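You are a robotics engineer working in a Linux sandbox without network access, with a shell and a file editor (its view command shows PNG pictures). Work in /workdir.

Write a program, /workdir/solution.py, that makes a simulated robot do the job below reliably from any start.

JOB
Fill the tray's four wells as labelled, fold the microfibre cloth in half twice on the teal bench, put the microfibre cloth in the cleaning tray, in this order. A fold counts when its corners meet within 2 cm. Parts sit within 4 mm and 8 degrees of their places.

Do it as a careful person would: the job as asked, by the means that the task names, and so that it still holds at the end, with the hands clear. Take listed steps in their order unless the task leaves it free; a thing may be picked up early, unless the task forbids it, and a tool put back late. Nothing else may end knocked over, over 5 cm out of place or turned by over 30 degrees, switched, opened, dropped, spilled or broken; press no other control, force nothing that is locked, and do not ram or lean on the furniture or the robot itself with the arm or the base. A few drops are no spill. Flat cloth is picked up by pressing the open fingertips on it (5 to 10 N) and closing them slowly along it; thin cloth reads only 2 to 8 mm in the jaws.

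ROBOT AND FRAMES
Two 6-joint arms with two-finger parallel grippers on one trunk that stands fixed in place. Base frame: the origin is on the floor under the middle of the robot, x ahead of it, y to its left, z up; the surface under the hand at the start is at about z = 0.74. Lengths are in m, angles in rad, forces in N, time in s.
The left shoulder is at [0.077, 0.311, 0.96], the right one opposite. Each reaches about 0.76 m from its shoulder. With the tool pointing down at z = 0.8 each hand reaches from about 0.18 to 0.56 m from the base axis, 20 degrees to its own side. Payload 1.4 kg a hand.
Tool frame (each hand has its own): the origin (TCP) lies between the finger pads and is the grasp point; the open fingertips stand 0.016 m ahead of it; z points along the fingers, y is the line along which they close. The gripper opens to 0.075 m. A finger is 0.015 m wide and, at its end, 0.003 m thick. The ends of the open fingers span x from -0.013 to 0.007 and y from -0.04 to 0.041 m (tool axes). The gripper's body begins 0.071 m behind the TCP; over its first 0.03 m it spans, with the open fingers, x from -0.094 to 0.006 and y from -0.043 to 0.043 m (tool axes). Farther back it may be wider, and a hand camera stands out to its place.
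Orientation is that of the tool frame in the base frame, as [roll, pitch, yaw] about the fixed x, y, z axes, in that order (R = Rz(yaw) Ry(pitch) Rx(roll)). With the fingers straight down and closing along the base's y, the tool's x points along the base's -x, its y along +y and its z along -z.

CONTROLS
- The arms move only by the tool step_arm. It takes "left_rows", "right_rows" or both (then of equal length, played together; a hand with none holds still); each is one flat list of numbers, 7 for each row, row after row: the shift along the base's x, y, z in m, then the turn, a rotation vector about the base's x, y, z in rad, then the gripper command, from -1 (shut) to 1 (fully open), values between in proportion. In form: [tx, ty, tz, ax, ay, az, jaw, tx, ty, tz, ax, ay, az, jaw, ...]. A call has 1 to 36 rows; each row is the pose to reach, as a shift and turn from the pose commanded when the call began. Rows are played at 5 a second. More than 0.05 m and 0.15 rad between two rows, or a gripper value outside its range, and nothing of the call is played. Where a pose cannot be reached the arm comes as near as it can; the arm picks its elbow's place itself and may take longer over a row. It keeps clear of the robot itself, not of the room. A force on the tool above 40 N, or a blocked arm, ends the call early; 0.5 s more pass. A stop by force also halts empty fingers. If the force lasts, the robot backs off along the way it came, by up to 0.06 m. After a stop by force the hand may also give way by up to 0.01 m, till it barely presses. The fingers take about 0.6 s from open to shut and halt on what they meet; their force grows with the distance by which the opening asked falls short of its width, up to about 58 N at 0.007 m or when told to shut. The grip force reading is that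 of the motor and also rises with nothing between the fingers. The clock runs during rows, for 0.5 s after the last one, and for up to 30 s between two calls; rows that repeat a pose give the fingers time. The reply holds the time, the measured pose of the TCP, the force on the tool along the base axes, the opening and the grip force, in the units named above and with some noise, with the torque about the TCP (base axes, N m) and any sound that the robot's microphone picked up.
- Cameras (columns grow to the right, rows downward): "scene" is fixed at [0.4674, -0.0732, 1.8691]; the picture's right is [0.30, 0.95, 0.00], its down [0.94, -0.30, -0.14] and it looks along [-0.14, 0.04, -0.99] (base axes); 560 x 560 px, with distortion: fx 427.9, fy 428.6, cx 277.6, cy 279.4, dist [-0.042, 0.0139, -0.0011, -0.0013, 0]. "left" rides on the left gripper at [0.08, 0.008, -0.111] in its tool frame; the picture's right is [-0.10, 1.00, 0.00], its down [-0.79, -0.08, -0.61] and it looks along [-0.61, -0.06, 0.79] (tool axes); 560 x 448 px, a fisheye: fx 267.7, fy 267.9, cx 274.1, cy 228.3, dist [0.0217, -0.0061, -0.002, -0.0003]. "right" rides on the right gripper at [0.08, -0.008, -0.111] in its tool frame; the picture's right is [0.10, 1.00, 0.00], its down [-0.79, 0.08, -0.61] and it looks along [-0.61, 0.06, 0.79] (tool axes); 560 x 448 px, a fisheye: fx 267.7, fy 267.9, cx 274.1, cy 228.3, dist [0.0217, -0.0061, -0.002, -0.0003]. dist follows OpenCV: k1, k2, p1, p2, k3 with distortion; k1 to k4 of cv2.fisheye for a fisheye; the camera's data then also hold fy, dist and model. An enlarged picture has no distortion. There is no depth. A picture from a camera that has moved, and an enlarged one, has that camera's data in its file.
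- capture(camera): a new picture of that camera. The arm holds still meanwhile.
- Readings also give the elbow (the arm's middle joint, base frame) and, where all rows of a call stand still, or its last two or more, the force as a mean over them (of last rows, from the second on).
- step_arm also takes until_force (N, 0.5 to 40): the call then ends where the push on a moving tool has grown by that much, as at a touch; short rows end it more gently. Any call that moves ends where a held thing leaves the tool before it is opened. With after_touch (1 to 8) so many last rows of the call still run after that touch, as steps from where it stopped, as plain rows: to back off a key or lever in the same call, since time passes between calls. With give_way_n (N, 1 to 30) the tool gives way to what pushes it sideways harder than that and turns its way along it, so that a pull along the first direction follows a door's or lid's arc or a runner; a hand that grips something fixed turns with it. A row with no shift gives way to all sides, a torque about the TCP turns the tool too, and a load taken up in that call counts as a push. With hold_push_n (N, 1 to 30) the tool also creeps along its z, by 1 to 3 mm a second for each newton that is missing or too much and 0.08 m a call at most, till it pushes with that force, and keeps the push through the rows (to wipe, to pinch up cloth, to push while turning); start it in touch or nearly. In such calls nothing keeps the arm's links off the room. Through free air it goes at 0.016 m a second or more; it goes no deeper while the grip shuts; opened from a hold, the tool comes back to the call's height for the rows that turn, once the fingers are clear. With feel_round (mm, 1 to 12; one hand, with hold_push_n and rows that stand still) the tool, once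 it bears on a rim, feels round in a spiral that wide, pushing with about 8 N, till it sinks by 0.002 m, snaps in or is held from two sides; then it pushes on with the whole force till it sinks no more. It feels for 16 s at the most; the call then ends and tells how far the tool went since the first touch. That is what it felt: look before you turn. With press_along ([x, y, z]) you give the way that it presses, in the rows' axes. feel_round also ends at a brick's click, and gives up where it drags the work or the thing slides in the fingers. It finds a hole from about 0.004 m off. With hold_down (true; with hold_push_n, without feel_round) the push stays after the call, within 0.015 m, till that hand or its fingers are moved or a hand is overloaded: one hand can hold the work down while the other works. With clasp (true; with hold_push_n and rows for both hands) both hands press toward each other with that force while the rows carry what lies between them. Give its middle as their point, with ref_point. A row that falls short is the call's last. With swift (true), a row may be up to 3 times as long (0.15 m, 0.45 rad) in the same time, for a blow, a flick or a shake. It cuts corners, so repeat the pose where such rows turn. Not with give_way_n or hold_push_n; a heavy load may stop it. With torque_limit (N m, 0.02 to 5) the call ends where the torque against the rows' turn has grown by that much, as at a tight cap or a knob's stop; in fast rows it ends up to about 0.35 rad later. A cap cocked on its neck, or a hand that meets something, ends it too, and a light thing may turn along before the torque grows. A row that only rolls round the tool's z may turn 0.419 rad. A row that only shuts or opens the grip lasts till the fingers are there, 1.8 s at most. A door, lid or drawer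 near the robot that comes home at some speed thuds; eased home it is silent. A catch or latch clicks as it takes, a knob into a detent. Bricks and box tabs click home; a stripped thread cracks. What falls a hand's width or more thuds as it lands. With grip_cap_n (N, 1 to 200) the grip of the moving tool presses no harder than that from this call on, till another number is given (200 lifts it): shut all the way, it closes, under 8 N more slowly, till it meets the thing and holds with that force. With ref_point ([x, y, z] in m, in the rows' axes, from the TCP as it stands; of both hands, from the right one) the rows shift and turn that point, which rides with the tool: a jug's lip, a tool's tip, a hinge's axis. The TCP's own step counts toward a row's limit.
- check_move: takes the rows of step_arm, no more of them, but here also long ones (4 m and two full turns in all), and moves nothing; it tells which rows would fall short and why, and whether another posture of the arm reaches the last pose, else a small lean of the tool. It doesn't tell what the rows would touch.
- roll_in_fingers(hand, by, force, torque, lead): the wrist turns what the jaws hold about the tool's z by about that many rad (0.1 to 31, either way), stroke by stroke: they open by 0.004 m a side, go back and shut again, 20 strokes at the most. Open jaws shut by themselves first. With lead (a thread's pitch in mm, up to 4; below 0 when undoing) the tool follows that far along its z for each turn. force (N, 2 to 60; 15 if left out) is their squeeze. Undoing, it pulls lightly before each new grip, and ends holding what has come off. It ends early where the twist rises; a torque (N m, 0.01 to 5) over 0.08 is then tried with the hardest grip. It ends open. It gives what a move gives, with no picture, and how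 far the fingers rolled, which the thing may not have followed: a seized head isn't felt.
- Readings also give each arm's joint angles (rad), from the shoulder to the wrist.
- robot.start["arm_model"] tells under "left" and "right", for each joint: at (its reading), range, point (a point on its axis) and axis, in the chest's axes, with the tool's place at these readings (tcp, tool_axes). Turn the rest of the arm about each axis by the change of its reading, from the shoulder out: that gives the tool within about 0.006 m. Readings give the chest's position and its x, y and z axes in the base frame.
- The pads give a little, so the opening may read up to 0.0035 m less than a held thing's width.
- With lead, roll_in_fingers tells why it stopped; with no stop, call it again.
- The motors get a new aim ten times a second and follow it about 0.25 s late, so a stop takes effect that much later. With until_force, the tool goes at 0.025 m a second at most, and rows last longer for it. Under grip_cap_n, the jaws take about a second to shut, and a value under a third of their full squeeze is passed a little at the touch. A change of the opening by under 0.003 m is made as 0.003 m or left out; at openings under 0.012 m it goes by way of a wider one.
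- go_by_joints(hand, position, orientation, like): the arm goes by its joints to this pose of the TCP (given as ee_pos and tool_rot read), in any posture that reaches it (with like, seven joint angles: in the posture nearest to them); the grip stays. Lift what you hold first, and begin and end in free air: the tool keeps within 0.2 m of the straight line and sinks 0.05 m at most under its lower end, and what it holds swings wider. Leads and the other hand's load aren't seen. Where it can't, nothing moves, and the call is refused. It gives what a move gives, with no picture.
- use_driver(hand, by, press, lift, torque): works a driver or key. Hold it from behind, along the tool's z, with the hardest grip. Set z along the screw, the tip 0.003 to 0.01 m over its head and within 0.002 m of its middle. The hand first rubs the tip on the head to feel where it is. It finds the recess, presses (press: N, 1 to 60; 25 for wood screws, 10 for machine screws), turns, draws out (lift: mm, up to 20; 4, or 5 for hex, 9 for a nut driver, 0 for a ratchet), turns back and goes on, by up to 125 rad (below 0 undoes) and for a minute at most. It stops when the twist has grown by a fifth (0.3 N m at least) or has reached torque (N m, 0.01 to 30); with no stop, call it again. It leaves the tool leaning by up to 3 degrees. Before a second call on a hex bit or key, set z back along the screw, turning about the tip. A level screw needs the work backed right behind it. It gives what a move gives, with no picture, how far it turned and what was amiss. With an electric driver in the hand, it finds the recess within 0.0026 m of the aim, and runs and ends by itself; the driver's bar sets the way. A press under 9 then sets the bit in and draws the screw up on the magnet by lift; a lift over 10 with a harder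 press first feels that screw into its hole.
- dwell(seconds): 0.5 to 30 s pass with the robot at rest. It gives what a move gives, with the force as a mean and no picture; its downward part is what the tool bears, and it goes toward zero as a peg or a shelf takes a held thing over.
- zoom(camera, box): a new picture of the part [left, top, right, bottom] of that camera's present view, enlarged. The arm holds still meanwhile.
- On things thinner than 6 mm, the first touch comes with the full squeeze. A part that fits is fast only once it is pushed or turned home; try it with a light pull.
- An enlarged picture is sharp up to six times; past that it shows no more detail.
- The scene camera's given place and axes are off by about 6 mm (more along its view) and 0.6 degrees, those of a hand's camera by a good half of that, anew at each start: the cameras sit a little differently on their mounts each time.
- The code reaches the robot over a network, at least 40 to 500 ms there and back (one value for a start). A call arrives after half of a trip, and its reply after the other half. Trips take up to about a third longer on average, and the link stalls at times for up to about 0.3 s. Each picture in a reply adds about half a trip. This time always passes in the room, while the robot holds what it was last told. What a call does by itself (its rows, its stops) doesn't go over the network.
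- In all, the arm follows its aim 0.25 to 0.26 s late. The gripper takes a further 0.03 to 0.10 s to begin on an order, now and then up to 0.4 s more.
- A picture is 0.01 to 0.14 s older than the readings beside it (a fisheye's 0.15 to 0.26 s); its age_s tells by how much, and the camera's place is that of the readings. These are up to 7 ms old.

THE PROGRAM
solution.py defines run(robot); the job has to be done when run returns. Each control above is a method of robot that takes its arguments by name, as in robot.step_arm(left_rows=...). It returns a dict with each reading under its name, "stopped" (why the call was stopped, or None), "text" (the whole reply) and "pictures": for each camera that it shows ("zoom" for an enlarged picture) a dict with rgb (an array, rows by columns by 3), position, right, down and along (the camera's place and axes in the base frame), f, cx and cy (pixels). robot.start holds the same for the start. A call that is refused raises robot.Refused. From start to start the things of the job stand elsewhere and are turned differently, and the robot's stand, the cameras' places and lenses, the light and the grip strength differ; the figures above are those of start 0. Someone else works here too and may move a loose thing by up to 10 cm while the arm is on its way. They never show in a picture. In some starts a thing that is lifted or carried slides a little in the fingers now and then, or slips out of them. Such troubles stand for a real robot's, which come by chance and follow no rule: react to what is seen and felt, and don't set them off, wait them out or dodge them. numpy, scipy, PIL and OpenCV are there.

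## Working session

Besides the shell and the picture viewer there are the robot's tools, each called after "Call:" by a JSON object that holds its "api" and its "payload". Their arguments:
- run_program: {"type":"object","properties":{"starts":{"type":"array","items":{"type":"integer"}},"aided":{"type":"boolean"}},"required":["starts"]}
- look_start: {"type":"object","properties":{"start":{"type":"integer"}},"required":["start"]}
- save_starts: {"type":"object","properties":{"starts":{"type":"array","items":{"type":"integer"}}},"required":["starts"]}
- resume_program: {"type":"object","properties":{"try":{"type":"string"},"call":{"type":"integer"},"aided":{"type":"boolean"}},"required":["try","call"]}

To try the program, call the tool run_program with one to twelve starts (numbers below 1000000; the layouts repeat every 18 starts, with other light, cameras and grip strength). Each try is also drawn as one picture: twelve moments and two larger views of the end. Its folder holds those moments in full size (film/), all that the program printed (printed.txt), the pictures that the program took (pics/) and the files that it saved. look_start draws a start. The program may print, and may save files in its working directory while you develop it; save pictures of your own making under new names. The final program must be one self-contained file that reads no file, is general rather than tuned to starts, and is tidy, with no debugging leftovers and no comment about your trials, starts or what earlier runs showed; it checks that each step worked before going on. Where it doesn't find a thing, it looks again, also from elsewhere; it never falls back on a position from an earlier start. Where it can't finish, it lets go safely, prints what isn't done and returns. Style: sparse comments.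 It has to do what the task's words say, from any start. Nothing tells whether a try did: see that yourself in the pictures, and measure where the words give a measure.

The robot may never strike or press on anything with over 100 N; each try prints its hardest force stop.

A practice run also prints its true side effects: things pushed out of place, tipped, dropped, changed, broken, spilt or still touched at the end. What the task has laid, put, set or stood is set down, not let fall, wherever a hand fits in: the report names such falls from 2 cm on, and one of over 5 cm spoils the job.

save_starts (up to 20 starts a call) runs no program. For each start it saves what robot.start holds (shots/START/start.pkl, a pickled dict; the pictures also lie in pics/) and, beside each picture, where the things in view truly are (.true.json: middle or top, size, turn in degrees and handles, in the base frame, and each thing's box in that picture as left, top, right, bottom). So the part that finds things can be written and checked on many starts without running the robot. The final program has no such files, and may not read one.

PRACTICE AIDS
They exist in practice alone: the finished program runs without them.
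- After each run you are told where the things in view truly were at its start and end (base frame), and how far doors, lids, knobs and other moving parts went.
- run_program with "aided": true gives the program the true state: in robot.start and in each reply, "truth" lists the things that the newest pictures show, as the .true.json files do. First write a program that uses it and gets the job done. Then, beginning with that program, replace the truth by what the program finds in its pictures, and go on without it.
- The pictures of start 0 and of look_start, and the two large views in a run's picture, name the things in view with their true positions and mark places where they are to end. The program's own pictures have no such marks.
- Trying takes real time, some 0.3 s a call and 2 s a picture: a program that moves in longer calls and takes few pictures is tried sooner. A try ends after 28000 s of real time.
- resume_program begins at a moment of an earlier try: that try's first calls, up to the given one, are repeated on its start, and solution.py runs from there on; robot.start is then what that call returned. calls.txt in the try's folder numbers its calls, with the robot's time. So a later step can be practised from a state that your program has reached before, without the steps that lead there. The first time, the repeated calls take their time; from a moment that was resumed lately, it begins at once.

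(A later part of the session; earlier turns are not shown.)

```bash
cd /workdir; cat src/10_base.py src/30_arm.py
```

```text
"""Fill the tray's wells, fold the cloth twice and lay it in the tray.

The scene camera maps the specks in the bench top. The hand cameras find themselves
on that map, which gives each arm's joint errors; all moves are planned in true poses.
"""
import copy
import re

import cv2
import numpy as np
from scipy import ndimage
from scipy.optimize import least_squares
from scipy.spatial import ConvexHull, cKDTree
from scipy.spatial.transform import Rotation

BENCH = 0.74
UP = np.array([0.0, 0.0, 1.0])
DOWN = np.diag([-1.0, 1.0, -1.0])
OPEN = 0.075
TIP = 0.016
JOINTS = [0, 1, 3, 4, 5, 6]


class Trouble(Exception):
    """A step that did not work."""


class OutOfReach(Trouble):
    """A move that the arm cannot make."""


# ---------------------------------------------------------------- geometry

def rot(v):
    return cv2.Rodrigues(np.asarray(v, float))[0]


def rotvec(R):
    return Rotation.from_matrix(R).as_rotvec()


def nearest_rotation(M):
    u, _, v = np.linalg.svd(np.asarray(M, float))
    return u @ v


def norm(v):
    return np.linalg.norm(v, axis=-1)


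def unit(v):
    v = np.asarray(v, float)
    return v / (norm(v)[..., None] + 1e-12)


def wrap(a):
    return (a + np.pi) % (2 * np.pi) - np.pi


def heading(a):
    return np.array([np.cos(a), np.sin(a), 0.0])


def bearing(v):
    return np.arctan2(v[1], v[0])


def at(p, z):
    return np.array([p[0], p[1], z])


def tool(yaw, tilt=0.0):
    """Fingers down, leaning by tilt toward the heading yaw, closing across it."""
    return rot([0, 0, yaw]) @ rot([0, -tilt, 0]) @ DOWN


def yaw_tilt(R):
    yaw = bearing(np.cross(R[:, 1], UP))
    return yaw, np.arctan2(R[:, 2] @ heading(yaw), -R[2, 2])


def skew(v):
    return np.cross(np.eye(3), np.asarray(v)[..., None, :])


def line(a, b, step=0.025, turn=0.1, rows=1):
    """Poses (position, rotation, opening) from after a up to b."""
    w = rotvec(b[1] @ a[1].T)
    n = int(max(rows, np.ceil(norm(b[0] - a[0]) / step), np.ceil(norm(w) / turn)))
    return [(a[0] + (b[0] - a[0]) * s, rot(w * s) @ a[1], a[2] + (b[2] - a[2]) * s)
            for s in np.arange(1, n + 1) / n]


def route(poses, **pace):
    return [p for a, b in zip(poses, poses[1:]) for p in line(a, b, **pace)]


class Chain:
    """Kinematics of one arm."""

    def __init__(self, model, chest):
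        self.q0 = np.array(model['at'])[JOINTS]
        self.limits = np.array(model['range'])[JOINTS]
        self.points = np.array(model['point'])[JOINTS] + chest
        self.axes = unit(np.array(model['axis'])[JOINTS])
        self.p0 = np.array(model['tcp']) + chest
        self.R0 = nearest_rotation(np.array(model['tool_axes']).T)

    def frames(self, q):
        R, t, points, axes = np.eye(3), np.zeros(3), [], []
        for point, axis, angle in zip(self.points, self.axes, q - self.q0):
            points.append(R @ point + t)
            axes.append(R @ axis)
            R = R @ rot(axis * angle)
            t = points[-1] - R @ point
        return R @ self.p0 + t, R @ self.R0, np.array(points), np.array(axes)

    def pose(self, q):
        return self.frames(q)[:2]

    def solve(self, p, R, q):
        """Joint angles for a pose, and how far they miss it."""
        for _ in range(30):
            now, turned, points, axes = self.frames(q)
            miss = np.r_[p - now, 0.2 * rotvec(R @ turned.T)]
            if np.abs(miss).max() < 3e-5:
                break
            J = np.vstack([np.cross(axes, now - points).T, 0.2 * axes.T])
            step = np.linalg.solve(J.T @ J + 1e-5 * np.eye(6), J.T @ miss)
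            q = q + step * min(1.0, 0.4 / np.abs(step).max())
            q[2] = max(q[2], 0.3)
        return q, norm(miss)

    def load(self, q):
        """Rough gravity torque on each joint."""
        p, _, points, axes = self.frames(q)
        centres = [points[0], (points[1] + points[2]) / 2, (points[2] + points[3]) / 2,
                   points[4], points[5], 0.7 * points[5] + 0.3 * p]
        masses = np.array([0.0, 1.2, 0.9, 0.4, 0.35, 0.7])
        levers = np.triu(np.ones((6, 6)))[..., None] * (np.array(centres) - points[:, None])
        return (axes * np.cross(masses @ levers, -9.8 * UP)).sum(1)


# ---------------------------------------------------------------- arms

# An arm's errors: joint offsets, sag under load and backlash, the camera's seat, and the
# tool's shift in the middle of its work space, where the readings are nearly right.
ERROR_MEAN = np.r_[0, -0.005, 0, 0, 0, 0, 0, 0.0007, 0, 0.0073, 0.007, 0,
                   -0.003, -0.0017, -0.0004, -0.0008, -0.003, -0.0018, np.zeros(9)]
ERROR_SPREAD = np.r_[0.008, 0.01, 0.01, 0.065, 0.05, 0.06, 1e-5, 0.0005, 0.0007, 0.003, 0.005, 0.003,
                     np.full(6, 0.001), np.full(3, 0.0006), np.full(3, 0.005), np.full(3, 0.0012)]
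SCENE_SPREAD = np.array([0.006, 0.006, 0.012, 0.01, 0.01, 0.01])
WOBBLE = np.diag(np.repeat([0.0006, 0.0025], 3) ** 2)
FRICTION = np.array([0.008, 0.024, 0.021, 0.021, 0.019, 0.015])
JERK = np.array([0.001, 0.0015, 0.004, 0.001, 0.001, 0.001])
STIFFNESS = np.array([80.0, 80.0, 80.0, 10.0, 10.0, 10.0])
FINGER_APEX = np.array([0.0058, 0.0395, 0.0160])


class Arm:
    def __init__(self, name, start):
        self.name, self.side = name, 1 if name == 'left' else -1
        self.chain = Chain(start['arm_model'][name], np.array(start['chest position']))
        self.shoulder = self.chain.points[0]
        self.read(start)
        middle = self.chain.solve(np.array([0.4, 0.3 * self.side, 0.85]), DOWN, self.q)[0]
        self.middle = middle, np.array([np.ones(6), self.chain.load(middle), np.zeros(6)])
        self.fixes = []
        self.adopt(ERROR_MEAN)
        self.aim, self.jaw = self.q.copy(), self.opening
        self.friction, self.droop = FRICTION, np.zeros(6)
        self.plain = View(start['pictures'][name])
        p, R = self.chain.pose(self.q)
        self.mount = R.T @ (self.plain.p - p), R.T @ self.plain.R

    def read(self, reply):
        p = np.array(reply[self.name + '_ee_pos'])
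        R = Rotation.from_euler('xyz', reply[self.name + '_tool_rot']).as_matrix()
        q = np.array(reply[self.name + '_joint angles'])[JOINTS]
        exact, miss = self.chain.solve(p, R, q)
        self.q = exact if miss < 1e-3 and np.abs(exact - q).max() < 0.01 else q
        self.opening = reply[self.name + '_opening']
        self.grip = reply[self.name + '_grasp_force']
        self.force = np.array(reply[self.name + '_ft_force'])

    def adopt(self, errors):
        self.errors, self.shift = errors, np.zeros(3)
        p, _, self.middle_gradient = self.model(*self.middle)
        self.shift = self.chain.pose(self.middle[0])[0] - p + errors[24:]

    def edge(self):
        """Where each joint stands in its friction's dead band, from -1 to 1."""
        return np.clip((self.aim - self.q - self.droop) / self.friction, -1, 1)

    def lag(self):
        """How far the tool trails its aim, beyond what friction and droop explain."""
        return norm(self.chain.pose(self.aim - self.droop - self.edge() * self.friction)[0] - self.chain.pose(self.q)[0])

    def terms(self):
        return np.array([np.ones(6), self.chain.load(self.q), self.edge()])

    def model(self, q, terms):
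        """The tool's true pose at these readings, and its gradient by the joints' errors."""
        p, R, points, axes = self.chain.frames(q + (terms * self.errors[:18].reshape(3, 6)).sum(0))
        J = np.vstack([np.cross(axes, p - points).T, axes.T])
        return p + self.shift, R, np.hstack([J * term for term in terms])

    def pose(self):
        return self.model(self.q, self.terms())[:2]

    def state(self):
        return (*self.pose(), self.jaw)

    def camera(self, p, R):
        return p + R @ (self.mount[0] + self.errors[18:21]), R @ rot(self.errors[21:24]) @ self.mount[1]

    def view_from(self, p, R):
        self.plain.p, self.plain.R = self.camera(p, R)
        return self.plain

    def joints(self, p, R, near=None):
        """Readings at which the tool truly has this pose, or None."""
        if near is None:
            swing = self.side * -bearing(p - self.shoulder)
            roll = wrap(yaw_tilt(R)[0] - bearing(p - self.shoulder))
            near = np.array([swing, 0.8, 1.2, 1.0, 1.57, self.side * roll])
        q, miss = self.chain.solve(p - self.shift, R, near + self.errors[:6])
        q = q - self.errors[:6] - self.errors[6:12] * self.chain.load(q)
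        room = np.minimum(q - self.chain.limits[:, 0], self.chain.limits[:, 1] - q)
        return q if miss < 5e-4 and room.min() > 0.02 and q[2] > 0.38 else None

    def misfit(self, fix):
        """How far a camera fix lies from the error model, and the model's gradient."""
        p, R, J = self.model(fix['q'], fix['terms'])
        J[:3] -= self.middle_gradient[:3]
        cp, cR = self.camera(p, R)
        turn = fix['pose'][1] @ cR.T
        miss = np.r_[fix['pose'][0] + turn @ (p - cp) - p, rotvec(turn)]
        seat = np.block([[R, skew(cp - p) @ R], [np.zeros((3, 3)), R]])
        return miss, np.hstack([J, seat, np.eye(6)[:, :3]])

    def strain(self, force, spot=np.zeros(3)):
        """The lead of the joints that makes a spot of the tool push with this force."""
        p, R, points, axes = self.chain.frames(self.q)
        return np.cross(axes, p + R @ spot - points) @ force / STIFFNESS

    def aims(self, path):
        """Joint aims for a path: each joint is led by its friction."""
        q, led, way, out = self.q, self.q, self.edge(), []
        for p, R, jaw in path:
            target = self.joints(p, R, q)
            if target is None:
                raise OutOfReach(f'the {self.name} hand cannot reach {np.round(p, 2)}')
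            moves = np.abs(target - led) > 0.0015
            way, led = np.where(moves, np.sign(target - led), way), np.where(moves, target, led)
            aim = target + self.droop + way * (self.friction - self.errors[12:18])
            out.append((np.clip(aim, self.chain.limits[:, 0] + 0.002, self.chain.limits[:, 1] - 0.002), jaw))
            q = target
        return out

    def nudge(self, p, R):
        """The aim for a small correction, by the joints that make it most surely."""
        now, turned, J = self.model(self.q, self.terms())
        weights = np.array([1.0, 1.0, 0.5, 0.05, 0.05, 0.05])
        miss, J = np.r_[p - now, rotvec(R @ turned.T)] * weights, J[:, :6] * weights[:, None]
        edge, options = self.edge(), []
        for chosen in np.ndindex(2, 2, 2, 2, 2, 2):
            moving, step = np.array(chosen, bool), np.zeros(6)
            A = J[:, moving]
            step[moving] = np.linalg.solve(A.T @ A + 1e-4 * np.eye(A.shape[1]), A.T @ miss)
            doubt = moving * norm(J.T) * (JERK + 0.03 * self.friction * (1 - edge * np.sign(step)))
            options.append((norm(np.r_[miss - J @ step, doubt]), step))
        step = min(options, key=lambda option: option[0])[1]
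        slack = np.sign(step) - edge * (step != 0)
        return self.aim + step + slack * (0.95 * self.friction - self.errors[12:18])


def finger_shift(view, mount):
    """Shift and roll of the camera's seat that put the open fingertips where they are seen."""
    p, R = mount
    centre = FINGER_APEX * [1, 0, 1]
    across = np.array([0.0, 1.0, 0.0])
    sight = unit((centre - p) * [1, 0, 1])
    back = np.cross(across, sight)
    back *= -np.sign(back[2])
    view.p, view.R = p, R
    span, found = np.arange(-0.012, 0.012, 0.0001), []
    grey = cv2.GaussianBlur(view.rgb.astype(np.float32).mean(2), (0, 0), 0.6)
    for side in (-1, 1):
        grid = centre + (side * FINGER_APEX[1] + span)[None, :, None] * across + span[:, None, None] * back
        patch = sample(grey, view.project(grid))
        dark, light = np.percentile(patch[-30:], 10), np.median(patch[:120])
        labels = ndimage.label(patch < (dark + light) / 2)[0]
        finger = labels == np.bincount(labels[-1], minlength=2)[1:].argmax() + 1
        rows = np.nonzero(finger.sum(1) >= 10)[0]
        if light < 1.5 * dark + 8 or len(rows) < 50 or rows[0] < 30:
            return None
        y, x = np.nonzero(finger[rows[0]:rows[0] + 30])
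        if not 700 < len(x) < 1500:
            return None
        found.append([side * FINGER_APEX[1] + span[0] + 0.0001 * x.mean(), span[0] + 0.0001 * (rows[0] + y.mean())])
    (y0, h0), (y1, h1) = found
    scale = 2 * FINGER_APEX[1] / (y1 - y0)
    seen = centre + (y0 + y1) / 2 * across + ((h0 + h1) / 2 - 0.0017) * back
    roll = rot(np.cross(unit((y1 - y0) * across + (h1 - h0) * back), across))
    return np.r_[centre - scale * roll @ (seen - p) - p, rotvec(roll)]


class Rig:
    """The robot, moved and read in true poses."""

    def __init__(self, robot):
        self.robot = robot
        self.left, self.right = self.arms = [Arm(name, robot.start) for name in ('left', 'right')]
        self.scene = View(robot.start['pictures']['scene'])
        self.map = SpeckMap(self.scene)
        self.calibrated = False

    @staticmethod
    def _steps(aims):
        """Rows of joint aims, split until each is short enough for the robot."""
        def split(a, b):
            for arm in aims:
                (p0, R0), (p1, R1) = arm.chain.pose(a[arm][0]), arm.chain.pose(b[arm][0])
                if norm(p1 - p0) > 0.047 or norm(rotvec(R1 @ R0.T)) > 0.143:
                    middle = {arm: ((a[arm][0] + b[arm][0]) / 2, b[arm][1]) for arm in aims}
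                    return split(a, middle) + split(middle, b)
            return [b]

        steps = [{arm: (arm.aim, arm.jaw) for arm in aims}]
        for i in range(max(len(a) for a in aims.values())):
            steps += split(steps[-1], {arm: a[min(i, len(a) - 1)] for arm, a in aims.items()})
        return steps[1:]

    @staticmethod
    def _rows(steps):
        rows = {}
        for arm in steps[0]:
            p0, R0 = arm.chain.pose(arm.aim)
            poses = [(*arm.chain.pose(step[arm][0]), step[arm][1]) for step in steps]
            rows[arm.name + '_rows'] = [float(v) for p, R, jaw in poses for v in
                                        (*(p - p0), *rotvec(R @ R0.T), np.clip(2 * jaw / OPEN - 1, -1, 1))]
        return rows

    def send(self, aims, free=True, **options):
        """Play joint aims; returns why the robot stopped, if it did."""
        steps = self._steps(aims)
        for chunk in np.array_split(np.array(steps), -(-len(steps) // 36)):
            reply = self.robot.step_arm(**self._rows(chunk), **options)
            stop = reply['stopped']
            short = dict(re.findall(r'(left|right) hand out of reach[^:]*: rows? (\d+)', reply['text']))
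            for arm in self.arms:
                before = arm.q
                arm.read(reply)
                if arm in aims and short and not stop:
                    arm.aim, arm.jaw = chunk[min(map(int, short.values())) - 1][arm]
                    if arm.name in short:
                        arm.aim = arm.q + arm.droop + np.clip(arm.aim - arm.q - arm.droop, -arm.friction, arm.friction)
                elif arm in aims:
                    self._track(arm, before, [step[arm] for step in chunk], stop, free and not options)
                elif stop and 'measured one' in stop and f'{arm.name} hand' in stop:
                    arm.aim = arm.q.copy()
            if stop or short:
                return stop or 'out of reach'
        held_back = [arm for arm in aims if free and arm.lag() > 0.035]
        if held_back:
            self.relax(*held_back)
            return 'it met something'
        return None

    @staticmethod
    def _track(arm, before, steps, stop, free):
        """Keep account of the commanded joints and of how far the arm droops below them."""
        start, (arm.aim, arm.jaw) = arm.aim, steps[-1]
        if stop and "row's line" in stop:
            here = arm.chain.pose(arm.q)[0]
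            ends = [start] + [step[0] for step in steps]
            dense = [a + (b - a) * s for a, b in zip(ends, ends[1:]) for s in np.linspace(0, 1, 10)]
            arm.aim = min(dense, key=lambda q: norm(arm.chain.pose(q)[0] - here))
        elif stop:
            arm.aim = arm.q.copy()
        elif free and arm.lag() < 0.035:
            lag = arm.aim - arm.q - arm.droop
            last_step = steps[-1][0] - ([start] + [s[0] for s in steps if np.any(s[0] != steps[-1][0])])[-1]
            led = (np.abs(arm.q - before) > 0.003) & (lag * last_step > 0) & (np.abs(lag) > 0.4 * arm.friction)
            change = np.where(led | (np.abs(lag) > arm.friction), 0.7 * (lag - np.sign(lag) * arm.friction), 0)
            arm.droop = np.clip(arm.droop + np.clip(change, -0.015, 0.015), -0.05, 0.05)
        if stop:
            arm.jaw = arm.opening if steps[-1][1] > arm.opening else max(steps[-1][1], 0.0)

    def allows(self, arm, path):
        """Whether the robot finds a swing to a path's start, and the path, within reach and clear of its body."""
        q, steps = None, []
        for p, R, jaw in path:
            q = arm.joints(p, R, q)
            if q is None:
                return False
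            steps += [{arm: (aim, jaw)} for aim in ([q] if steps else np.linspace(arm.aim, q, 8)[1:])]
        try:
            return 'fall short' not in self.robot.check_move(**self._rows(steps))['text']
        except self.robot.Refused:
            return True

    def play(self, paths, rest=1, **options):
        aims = {}
        for arm, path in paths.items():
            before = path[-2] if len(path) > 1 else arm.state()
            ease = [line(before, path[-1], 1, 1, 10)[i] for i in (5, 8, 9)]
            far = norm(path[-1][0] - before[0]) > 0.008 or norm(rotvec(path[-1][1] @ before[1].T)) > 0.03
            aims[arm] = arm.aims(path[:-1] + ease if far else path)
        count = max(len(a) for a in aims.values()) + rest
        return self.send({arm: a + a[-1:] * (count - len(a)) for arm, a in aims.items()}, **options)

    def move(self, arm, p=None, R=None, jaw=None, step=0.025, **options):
        now = arm.state()
        goal = [a if b is None else b for a, b in zip(now, (p, R, jaw))]
        return self.play({arm: line(now, goal, step)}, **options)

    def settle(self, goals, within=0.0007, tries=5):
        """Nudge hands onto their poses."""
        for _ in range(tries):
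            off = {arm: goal for arm, goal in goals.items() if norm((arm.pose()[0] - goal[0]) * [1, 1, 0.4]) > within
                   or norm(rotvec(goal[1] @ arm.pose()[1].T)) > 0.02 + 5 * within}
            if not off or self.send({arm: [(arm.nudge(*goal[:2]), arm.jaw)] * 2 for arm, goal in off.items()}):
                return

    def relax(self, *arms):
        """Stop pushing."""
        self.send({arm: [(arm.aim + (arm.q + arm.droop - arm.aim) * s, arm.jaw) for s in (0.5, 1, 1)] for arm in arms},
                  free=False)

    def feel_friction(self):
        """Rock all joints to find how far each lags its aim."""
        lags = []
        for way in (1, -1):
            self.send({arm: [(arm.aim + way * (2 * arm.friction + 0.04 * s), arm.jaw) for s in (0, 0.5, 0.8, 0.95, 1, 1)]
                       for arm in self.arms}, free=False)
            lags.append([arm.aim - arm.q for arm in self.arms])
        for arm, ahead, back in zip(self.arms, *lags):
            arm.friction, arm.droop = np.clip((ahead - back) / 2, 0.5 * FRICTION, 2 * FRICTION), (ahead + back) / 2

    def swing(self, goals):
        """Go by the joints through free air."""
        aims = {}
        for arm, (p, R, jaw) in goals.items():
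            q = arm.joints(p, R)
            if q is None:
                raise OutOfReach(f'the {arm.name} hand cannot reach {np.round(p, 2)}')
            q = q + arm.droop + np.sign(q - arm.q) * arm.friction
            n = max(2, int(np.abs(q - arm.aim).max() / 0.085) + 2)
            shares = np.sin(np.linspace(0, np.pi / 2, n + 1)[1:]) * 0.5 + np.arange(1, n + 1) / n * 0.5
            aims[arm] = [(arm.aim + (q - arm.aim) * s, jaw) for s in (*shares, 1, 1)]
        return self.send(aims)

    def grip(self, jaws, rows=3, rest=2, **options):
        return self.send({arm: [(arm.aim, arm.jaw + (jaw - arm.jaw) * min(1, k / rows)) for k in range(1, rows + rest + 1)]
                          for arm, jaw in jaws.items()}, **options)

    def overhead(self, points=None):
        """The scene camera's picture, or the part of it round some points."""
        if points is None:
            view = View(self.robot.capture(camera='scene')['pictures']['scene'])
        else:
            view = View(self.robot.zoom(camera='scene', box=self.scene.box(points))['pictures']['zoom'])
        view.p, view.R = self.map.p, self.map.R
        return view

    def look(self, arm, points=None, learn=True):
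        """A hand camera's picture, whole (which can also refine the arm's model) or round some points."""
        if points is None:
            view = View(self.robot.capture(camera=arm.name)['pictures'][arm.name])
        else:
            box = arm.view_from(*arm.pose()).box(points)
            view = View(self.robot.zoom(camera=arm.name, box=box)['pictures']['zoom'])
        view.p, view.R = arm.camera(*arm.pose())
        if points is None and learn:
            spread = (0.004, 0.015) if len(arm.fixes) > 2 else (0.006, 0.06)
            found = self.map.locate(view, arm.pose()[0], *spread)
            if found:
                arm.fixes.append(dict(q=arm.q, terms=arm.terms(), pose=found[0], C=found[1], follows=found[2],
                                      pivot=arm.pose()[0]))
                del arm.fixes[14:-30]
                self.fit([arm])
                view.p, view.R = arm.camera(*arm.pose())
        view.hand = (*arm.pose(), arm.opening)
        return view

    def fit(self, arms):
        """Fit the arms' errors to their fixes; until calibrated, the scene camera's pose too."""
        size = len(ERROR_MEAN)
        spread = np.r_[np.tile(ERROR_SPREAD, len(arms)), SCENE_SPREAD * (1e-4 if self.calibrated else 1)]
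        scene = np.zeros(6)
        for _ in range(2 if self.calibrated else 4):
            H = np.diag(spread ** -2.0)
            g = -H @ np.concatenate([arm.errors - ERROR_MEAN for arm in arms] + [scene])
            for i, arm in enumerate(arms):
                for fix in arm.fixes:
                    miss, J = arm.misfit(fix)
                    miss = miss + fix['follows'] @ scene
                    A = np.zeros((6, len(spread)))
                    A[:, i * size:(i + 1) * size], A[:, -6:] = J, -fix['follows']
                    W = np.linalg.inv(fix['C'] + WOBBLE)
                    if self.calibrated:
                        W /= max(1.0, miss @ W @ miss / 15)
                    H, g = H + A.T @ W @ A, g + A.T @ W @ miss
            step = np.linalg.solve(H, g)
            for i, arm in enumerate(arms):
                arm.adopt(arm.errors + step[i * size:(i + 1) * size])
            scene = scene + step[-6:]
        return scene

    def park(self, *arms):
        goals = {arm: (np.array([0.13, 0.57 * arm.side, 1.0]), tool(1.2 * arm.side, 0.3), arm.jaw) for arm in arms}
        goals = {arm: goal for arm, goal in goals.items() if norm(arm.pose()[0] - goal[0]) > 0.06}
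        if goals:
            self.rise(*goals)
            for _ in range(3):
                stop = self.swing(goals)
                if not stop:
                    break
                for arm in goals:
                    arm.aim = arm.q.copy()
                    arm.droop *= stop != 'it met something'
                self.send({arm: [(arm.aim - [0.3, 0, 0, 0, 0, 0] * np.array(s), arm.jaw) for s in (0.3, 0.6, 1)] for arm in goals})

    def rise(self, *arms, height=0.93):
        """Lift hands straight up, drawing in and leaning out as far as the reach needs."""
        paths = {}
        for arm in arms:
            path = [arm.state()]
            while path[-1][0][2] < height - 0.005:
                p, R, jaw = path[-1]
                out = unit(at(p - arm.shoulder, 0))
                ways = [(p + 0.02 * UP - pull * out, rot(lean * np.cross(out, UP)) @ R, jaw)
                        for pull, lean in ((0, 0), (0, 0.04), (0.01, 0.06), (0.025, 0.08), (-0.01, -0.06))]
                way = next((w for w in ways if arm.joints(w[0], w[1]) is not None), None)
                if way is None:
                    break
                path.append(way)
            if len(path) > 1:
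                paths[arm] = path[1:]
        if paths:
            self.play(paths, rest=0)

    def survey(self):
        """Add the bench's specks within reach to the map."""
        self.scene = whole = self.overhead()
        bench = teal(whole.rgb)
        half = 0.21 * whole.f[0] / (whole.p[2] - BENCH)
        pixels = np.argwhere(bench)[::37, ::-1]
        places = whole.ground(pixels)
        pixels = pixels[(places[:, 0] < 0.9) & (np.abs(places[:, 1]) < 0.58)]
        total = len(pixels)
        while len(pixels) > 0.04 * total:
            centres = np.clip(pixels[::7], half, np.array(bench.shape[::-1]) - 1 - half)
            covered = np.abs(pixels[None] - centres[:, None]).max(2) < half - 2
            best = covered.sum(1).argmax()
            if not covered[best].any():
                break
            box = [int(v) for v in np.r_[centres[best] - half, centres[best] + half]]
            self.map.add(View(self.robot.zoom(camera='scene', box=box)['pictures']['zoom']))
            pixels = pixels[~covered[best]]

    def calibrate(self):
        """Find the arms' joint errors, the cameras' seats and the scene camera's true pose."""
        self.park(*self.arms)
        self.survey()
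        seats = {arm: [] for arm in self.arms}
        stations = [(0.40, 0.33, 0.93, -0.5, 0.25), (0.55, 0.27, 0.92, 0.1, 0.55), (0.47, 0.15, 0.91, 0.5, 0.35),
                    (0.44, 0.17, 0.90, -0.9, 0.15), (0.34, 0.19, 0.91, 0.0, 0.05), (0.50, 0.20, 0.90, -0.2, 0.35),
                    (0.48, 0.28, 0.91, -0.7, 0.35), (0.38, 0.22, 0.92, 0.3, 0.2)]
        for n, (x, y, z, yaw, tilt) in enumerate(stations):
            if n >= 5 and all(len(arm.fixes) >= 4 and len(seats[arm]) >= 2 for arm in self.arms):
                break
            self.swing({arm: (np.array([x, y * arm.side, z]), tool(yaw * arm.side, tilt), OPEN) for arm in self.arms})
            if n == 0:
                self.feel_friction()
            for arm in self.arms:
                self.look(arm)
                if len(seats[arm]) < 3:
                    p, R = arm.pose()
                    seat = finger_shift(self.look(arm, p + np.array([[0, 0.052, TIP], [0, -0.052, TIP]]) @ R.T), arm.mount)
                    if seat is not None:
                        seats[arm].append(seat)
        for arm in self.arms:
            if len(arm.fixes) < 3:
                raise Trouble(f'the {arm.name} camera does not find the bench')
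            if seats[arm]:
                seat = np.median(seats[arm], axis=0)
                arm.mount = arm.mount[0] + seat[:3], rot(seat[3:]) @ arm.mount[1]
        scene = self.fit(self.arms)
        self.map.place(*moved(self.map.p, self.map.R, scene, self.map.p))
        self.scene.p, self.scene.R = self.map.p, self.map.R
        for arm in self.arms:
            for fix in arm.fixes:
                fix['pose'] = moved(*fix['pose'], fix['follows'] @ scene, fix['pivot'])
        self.calibrated = True
```

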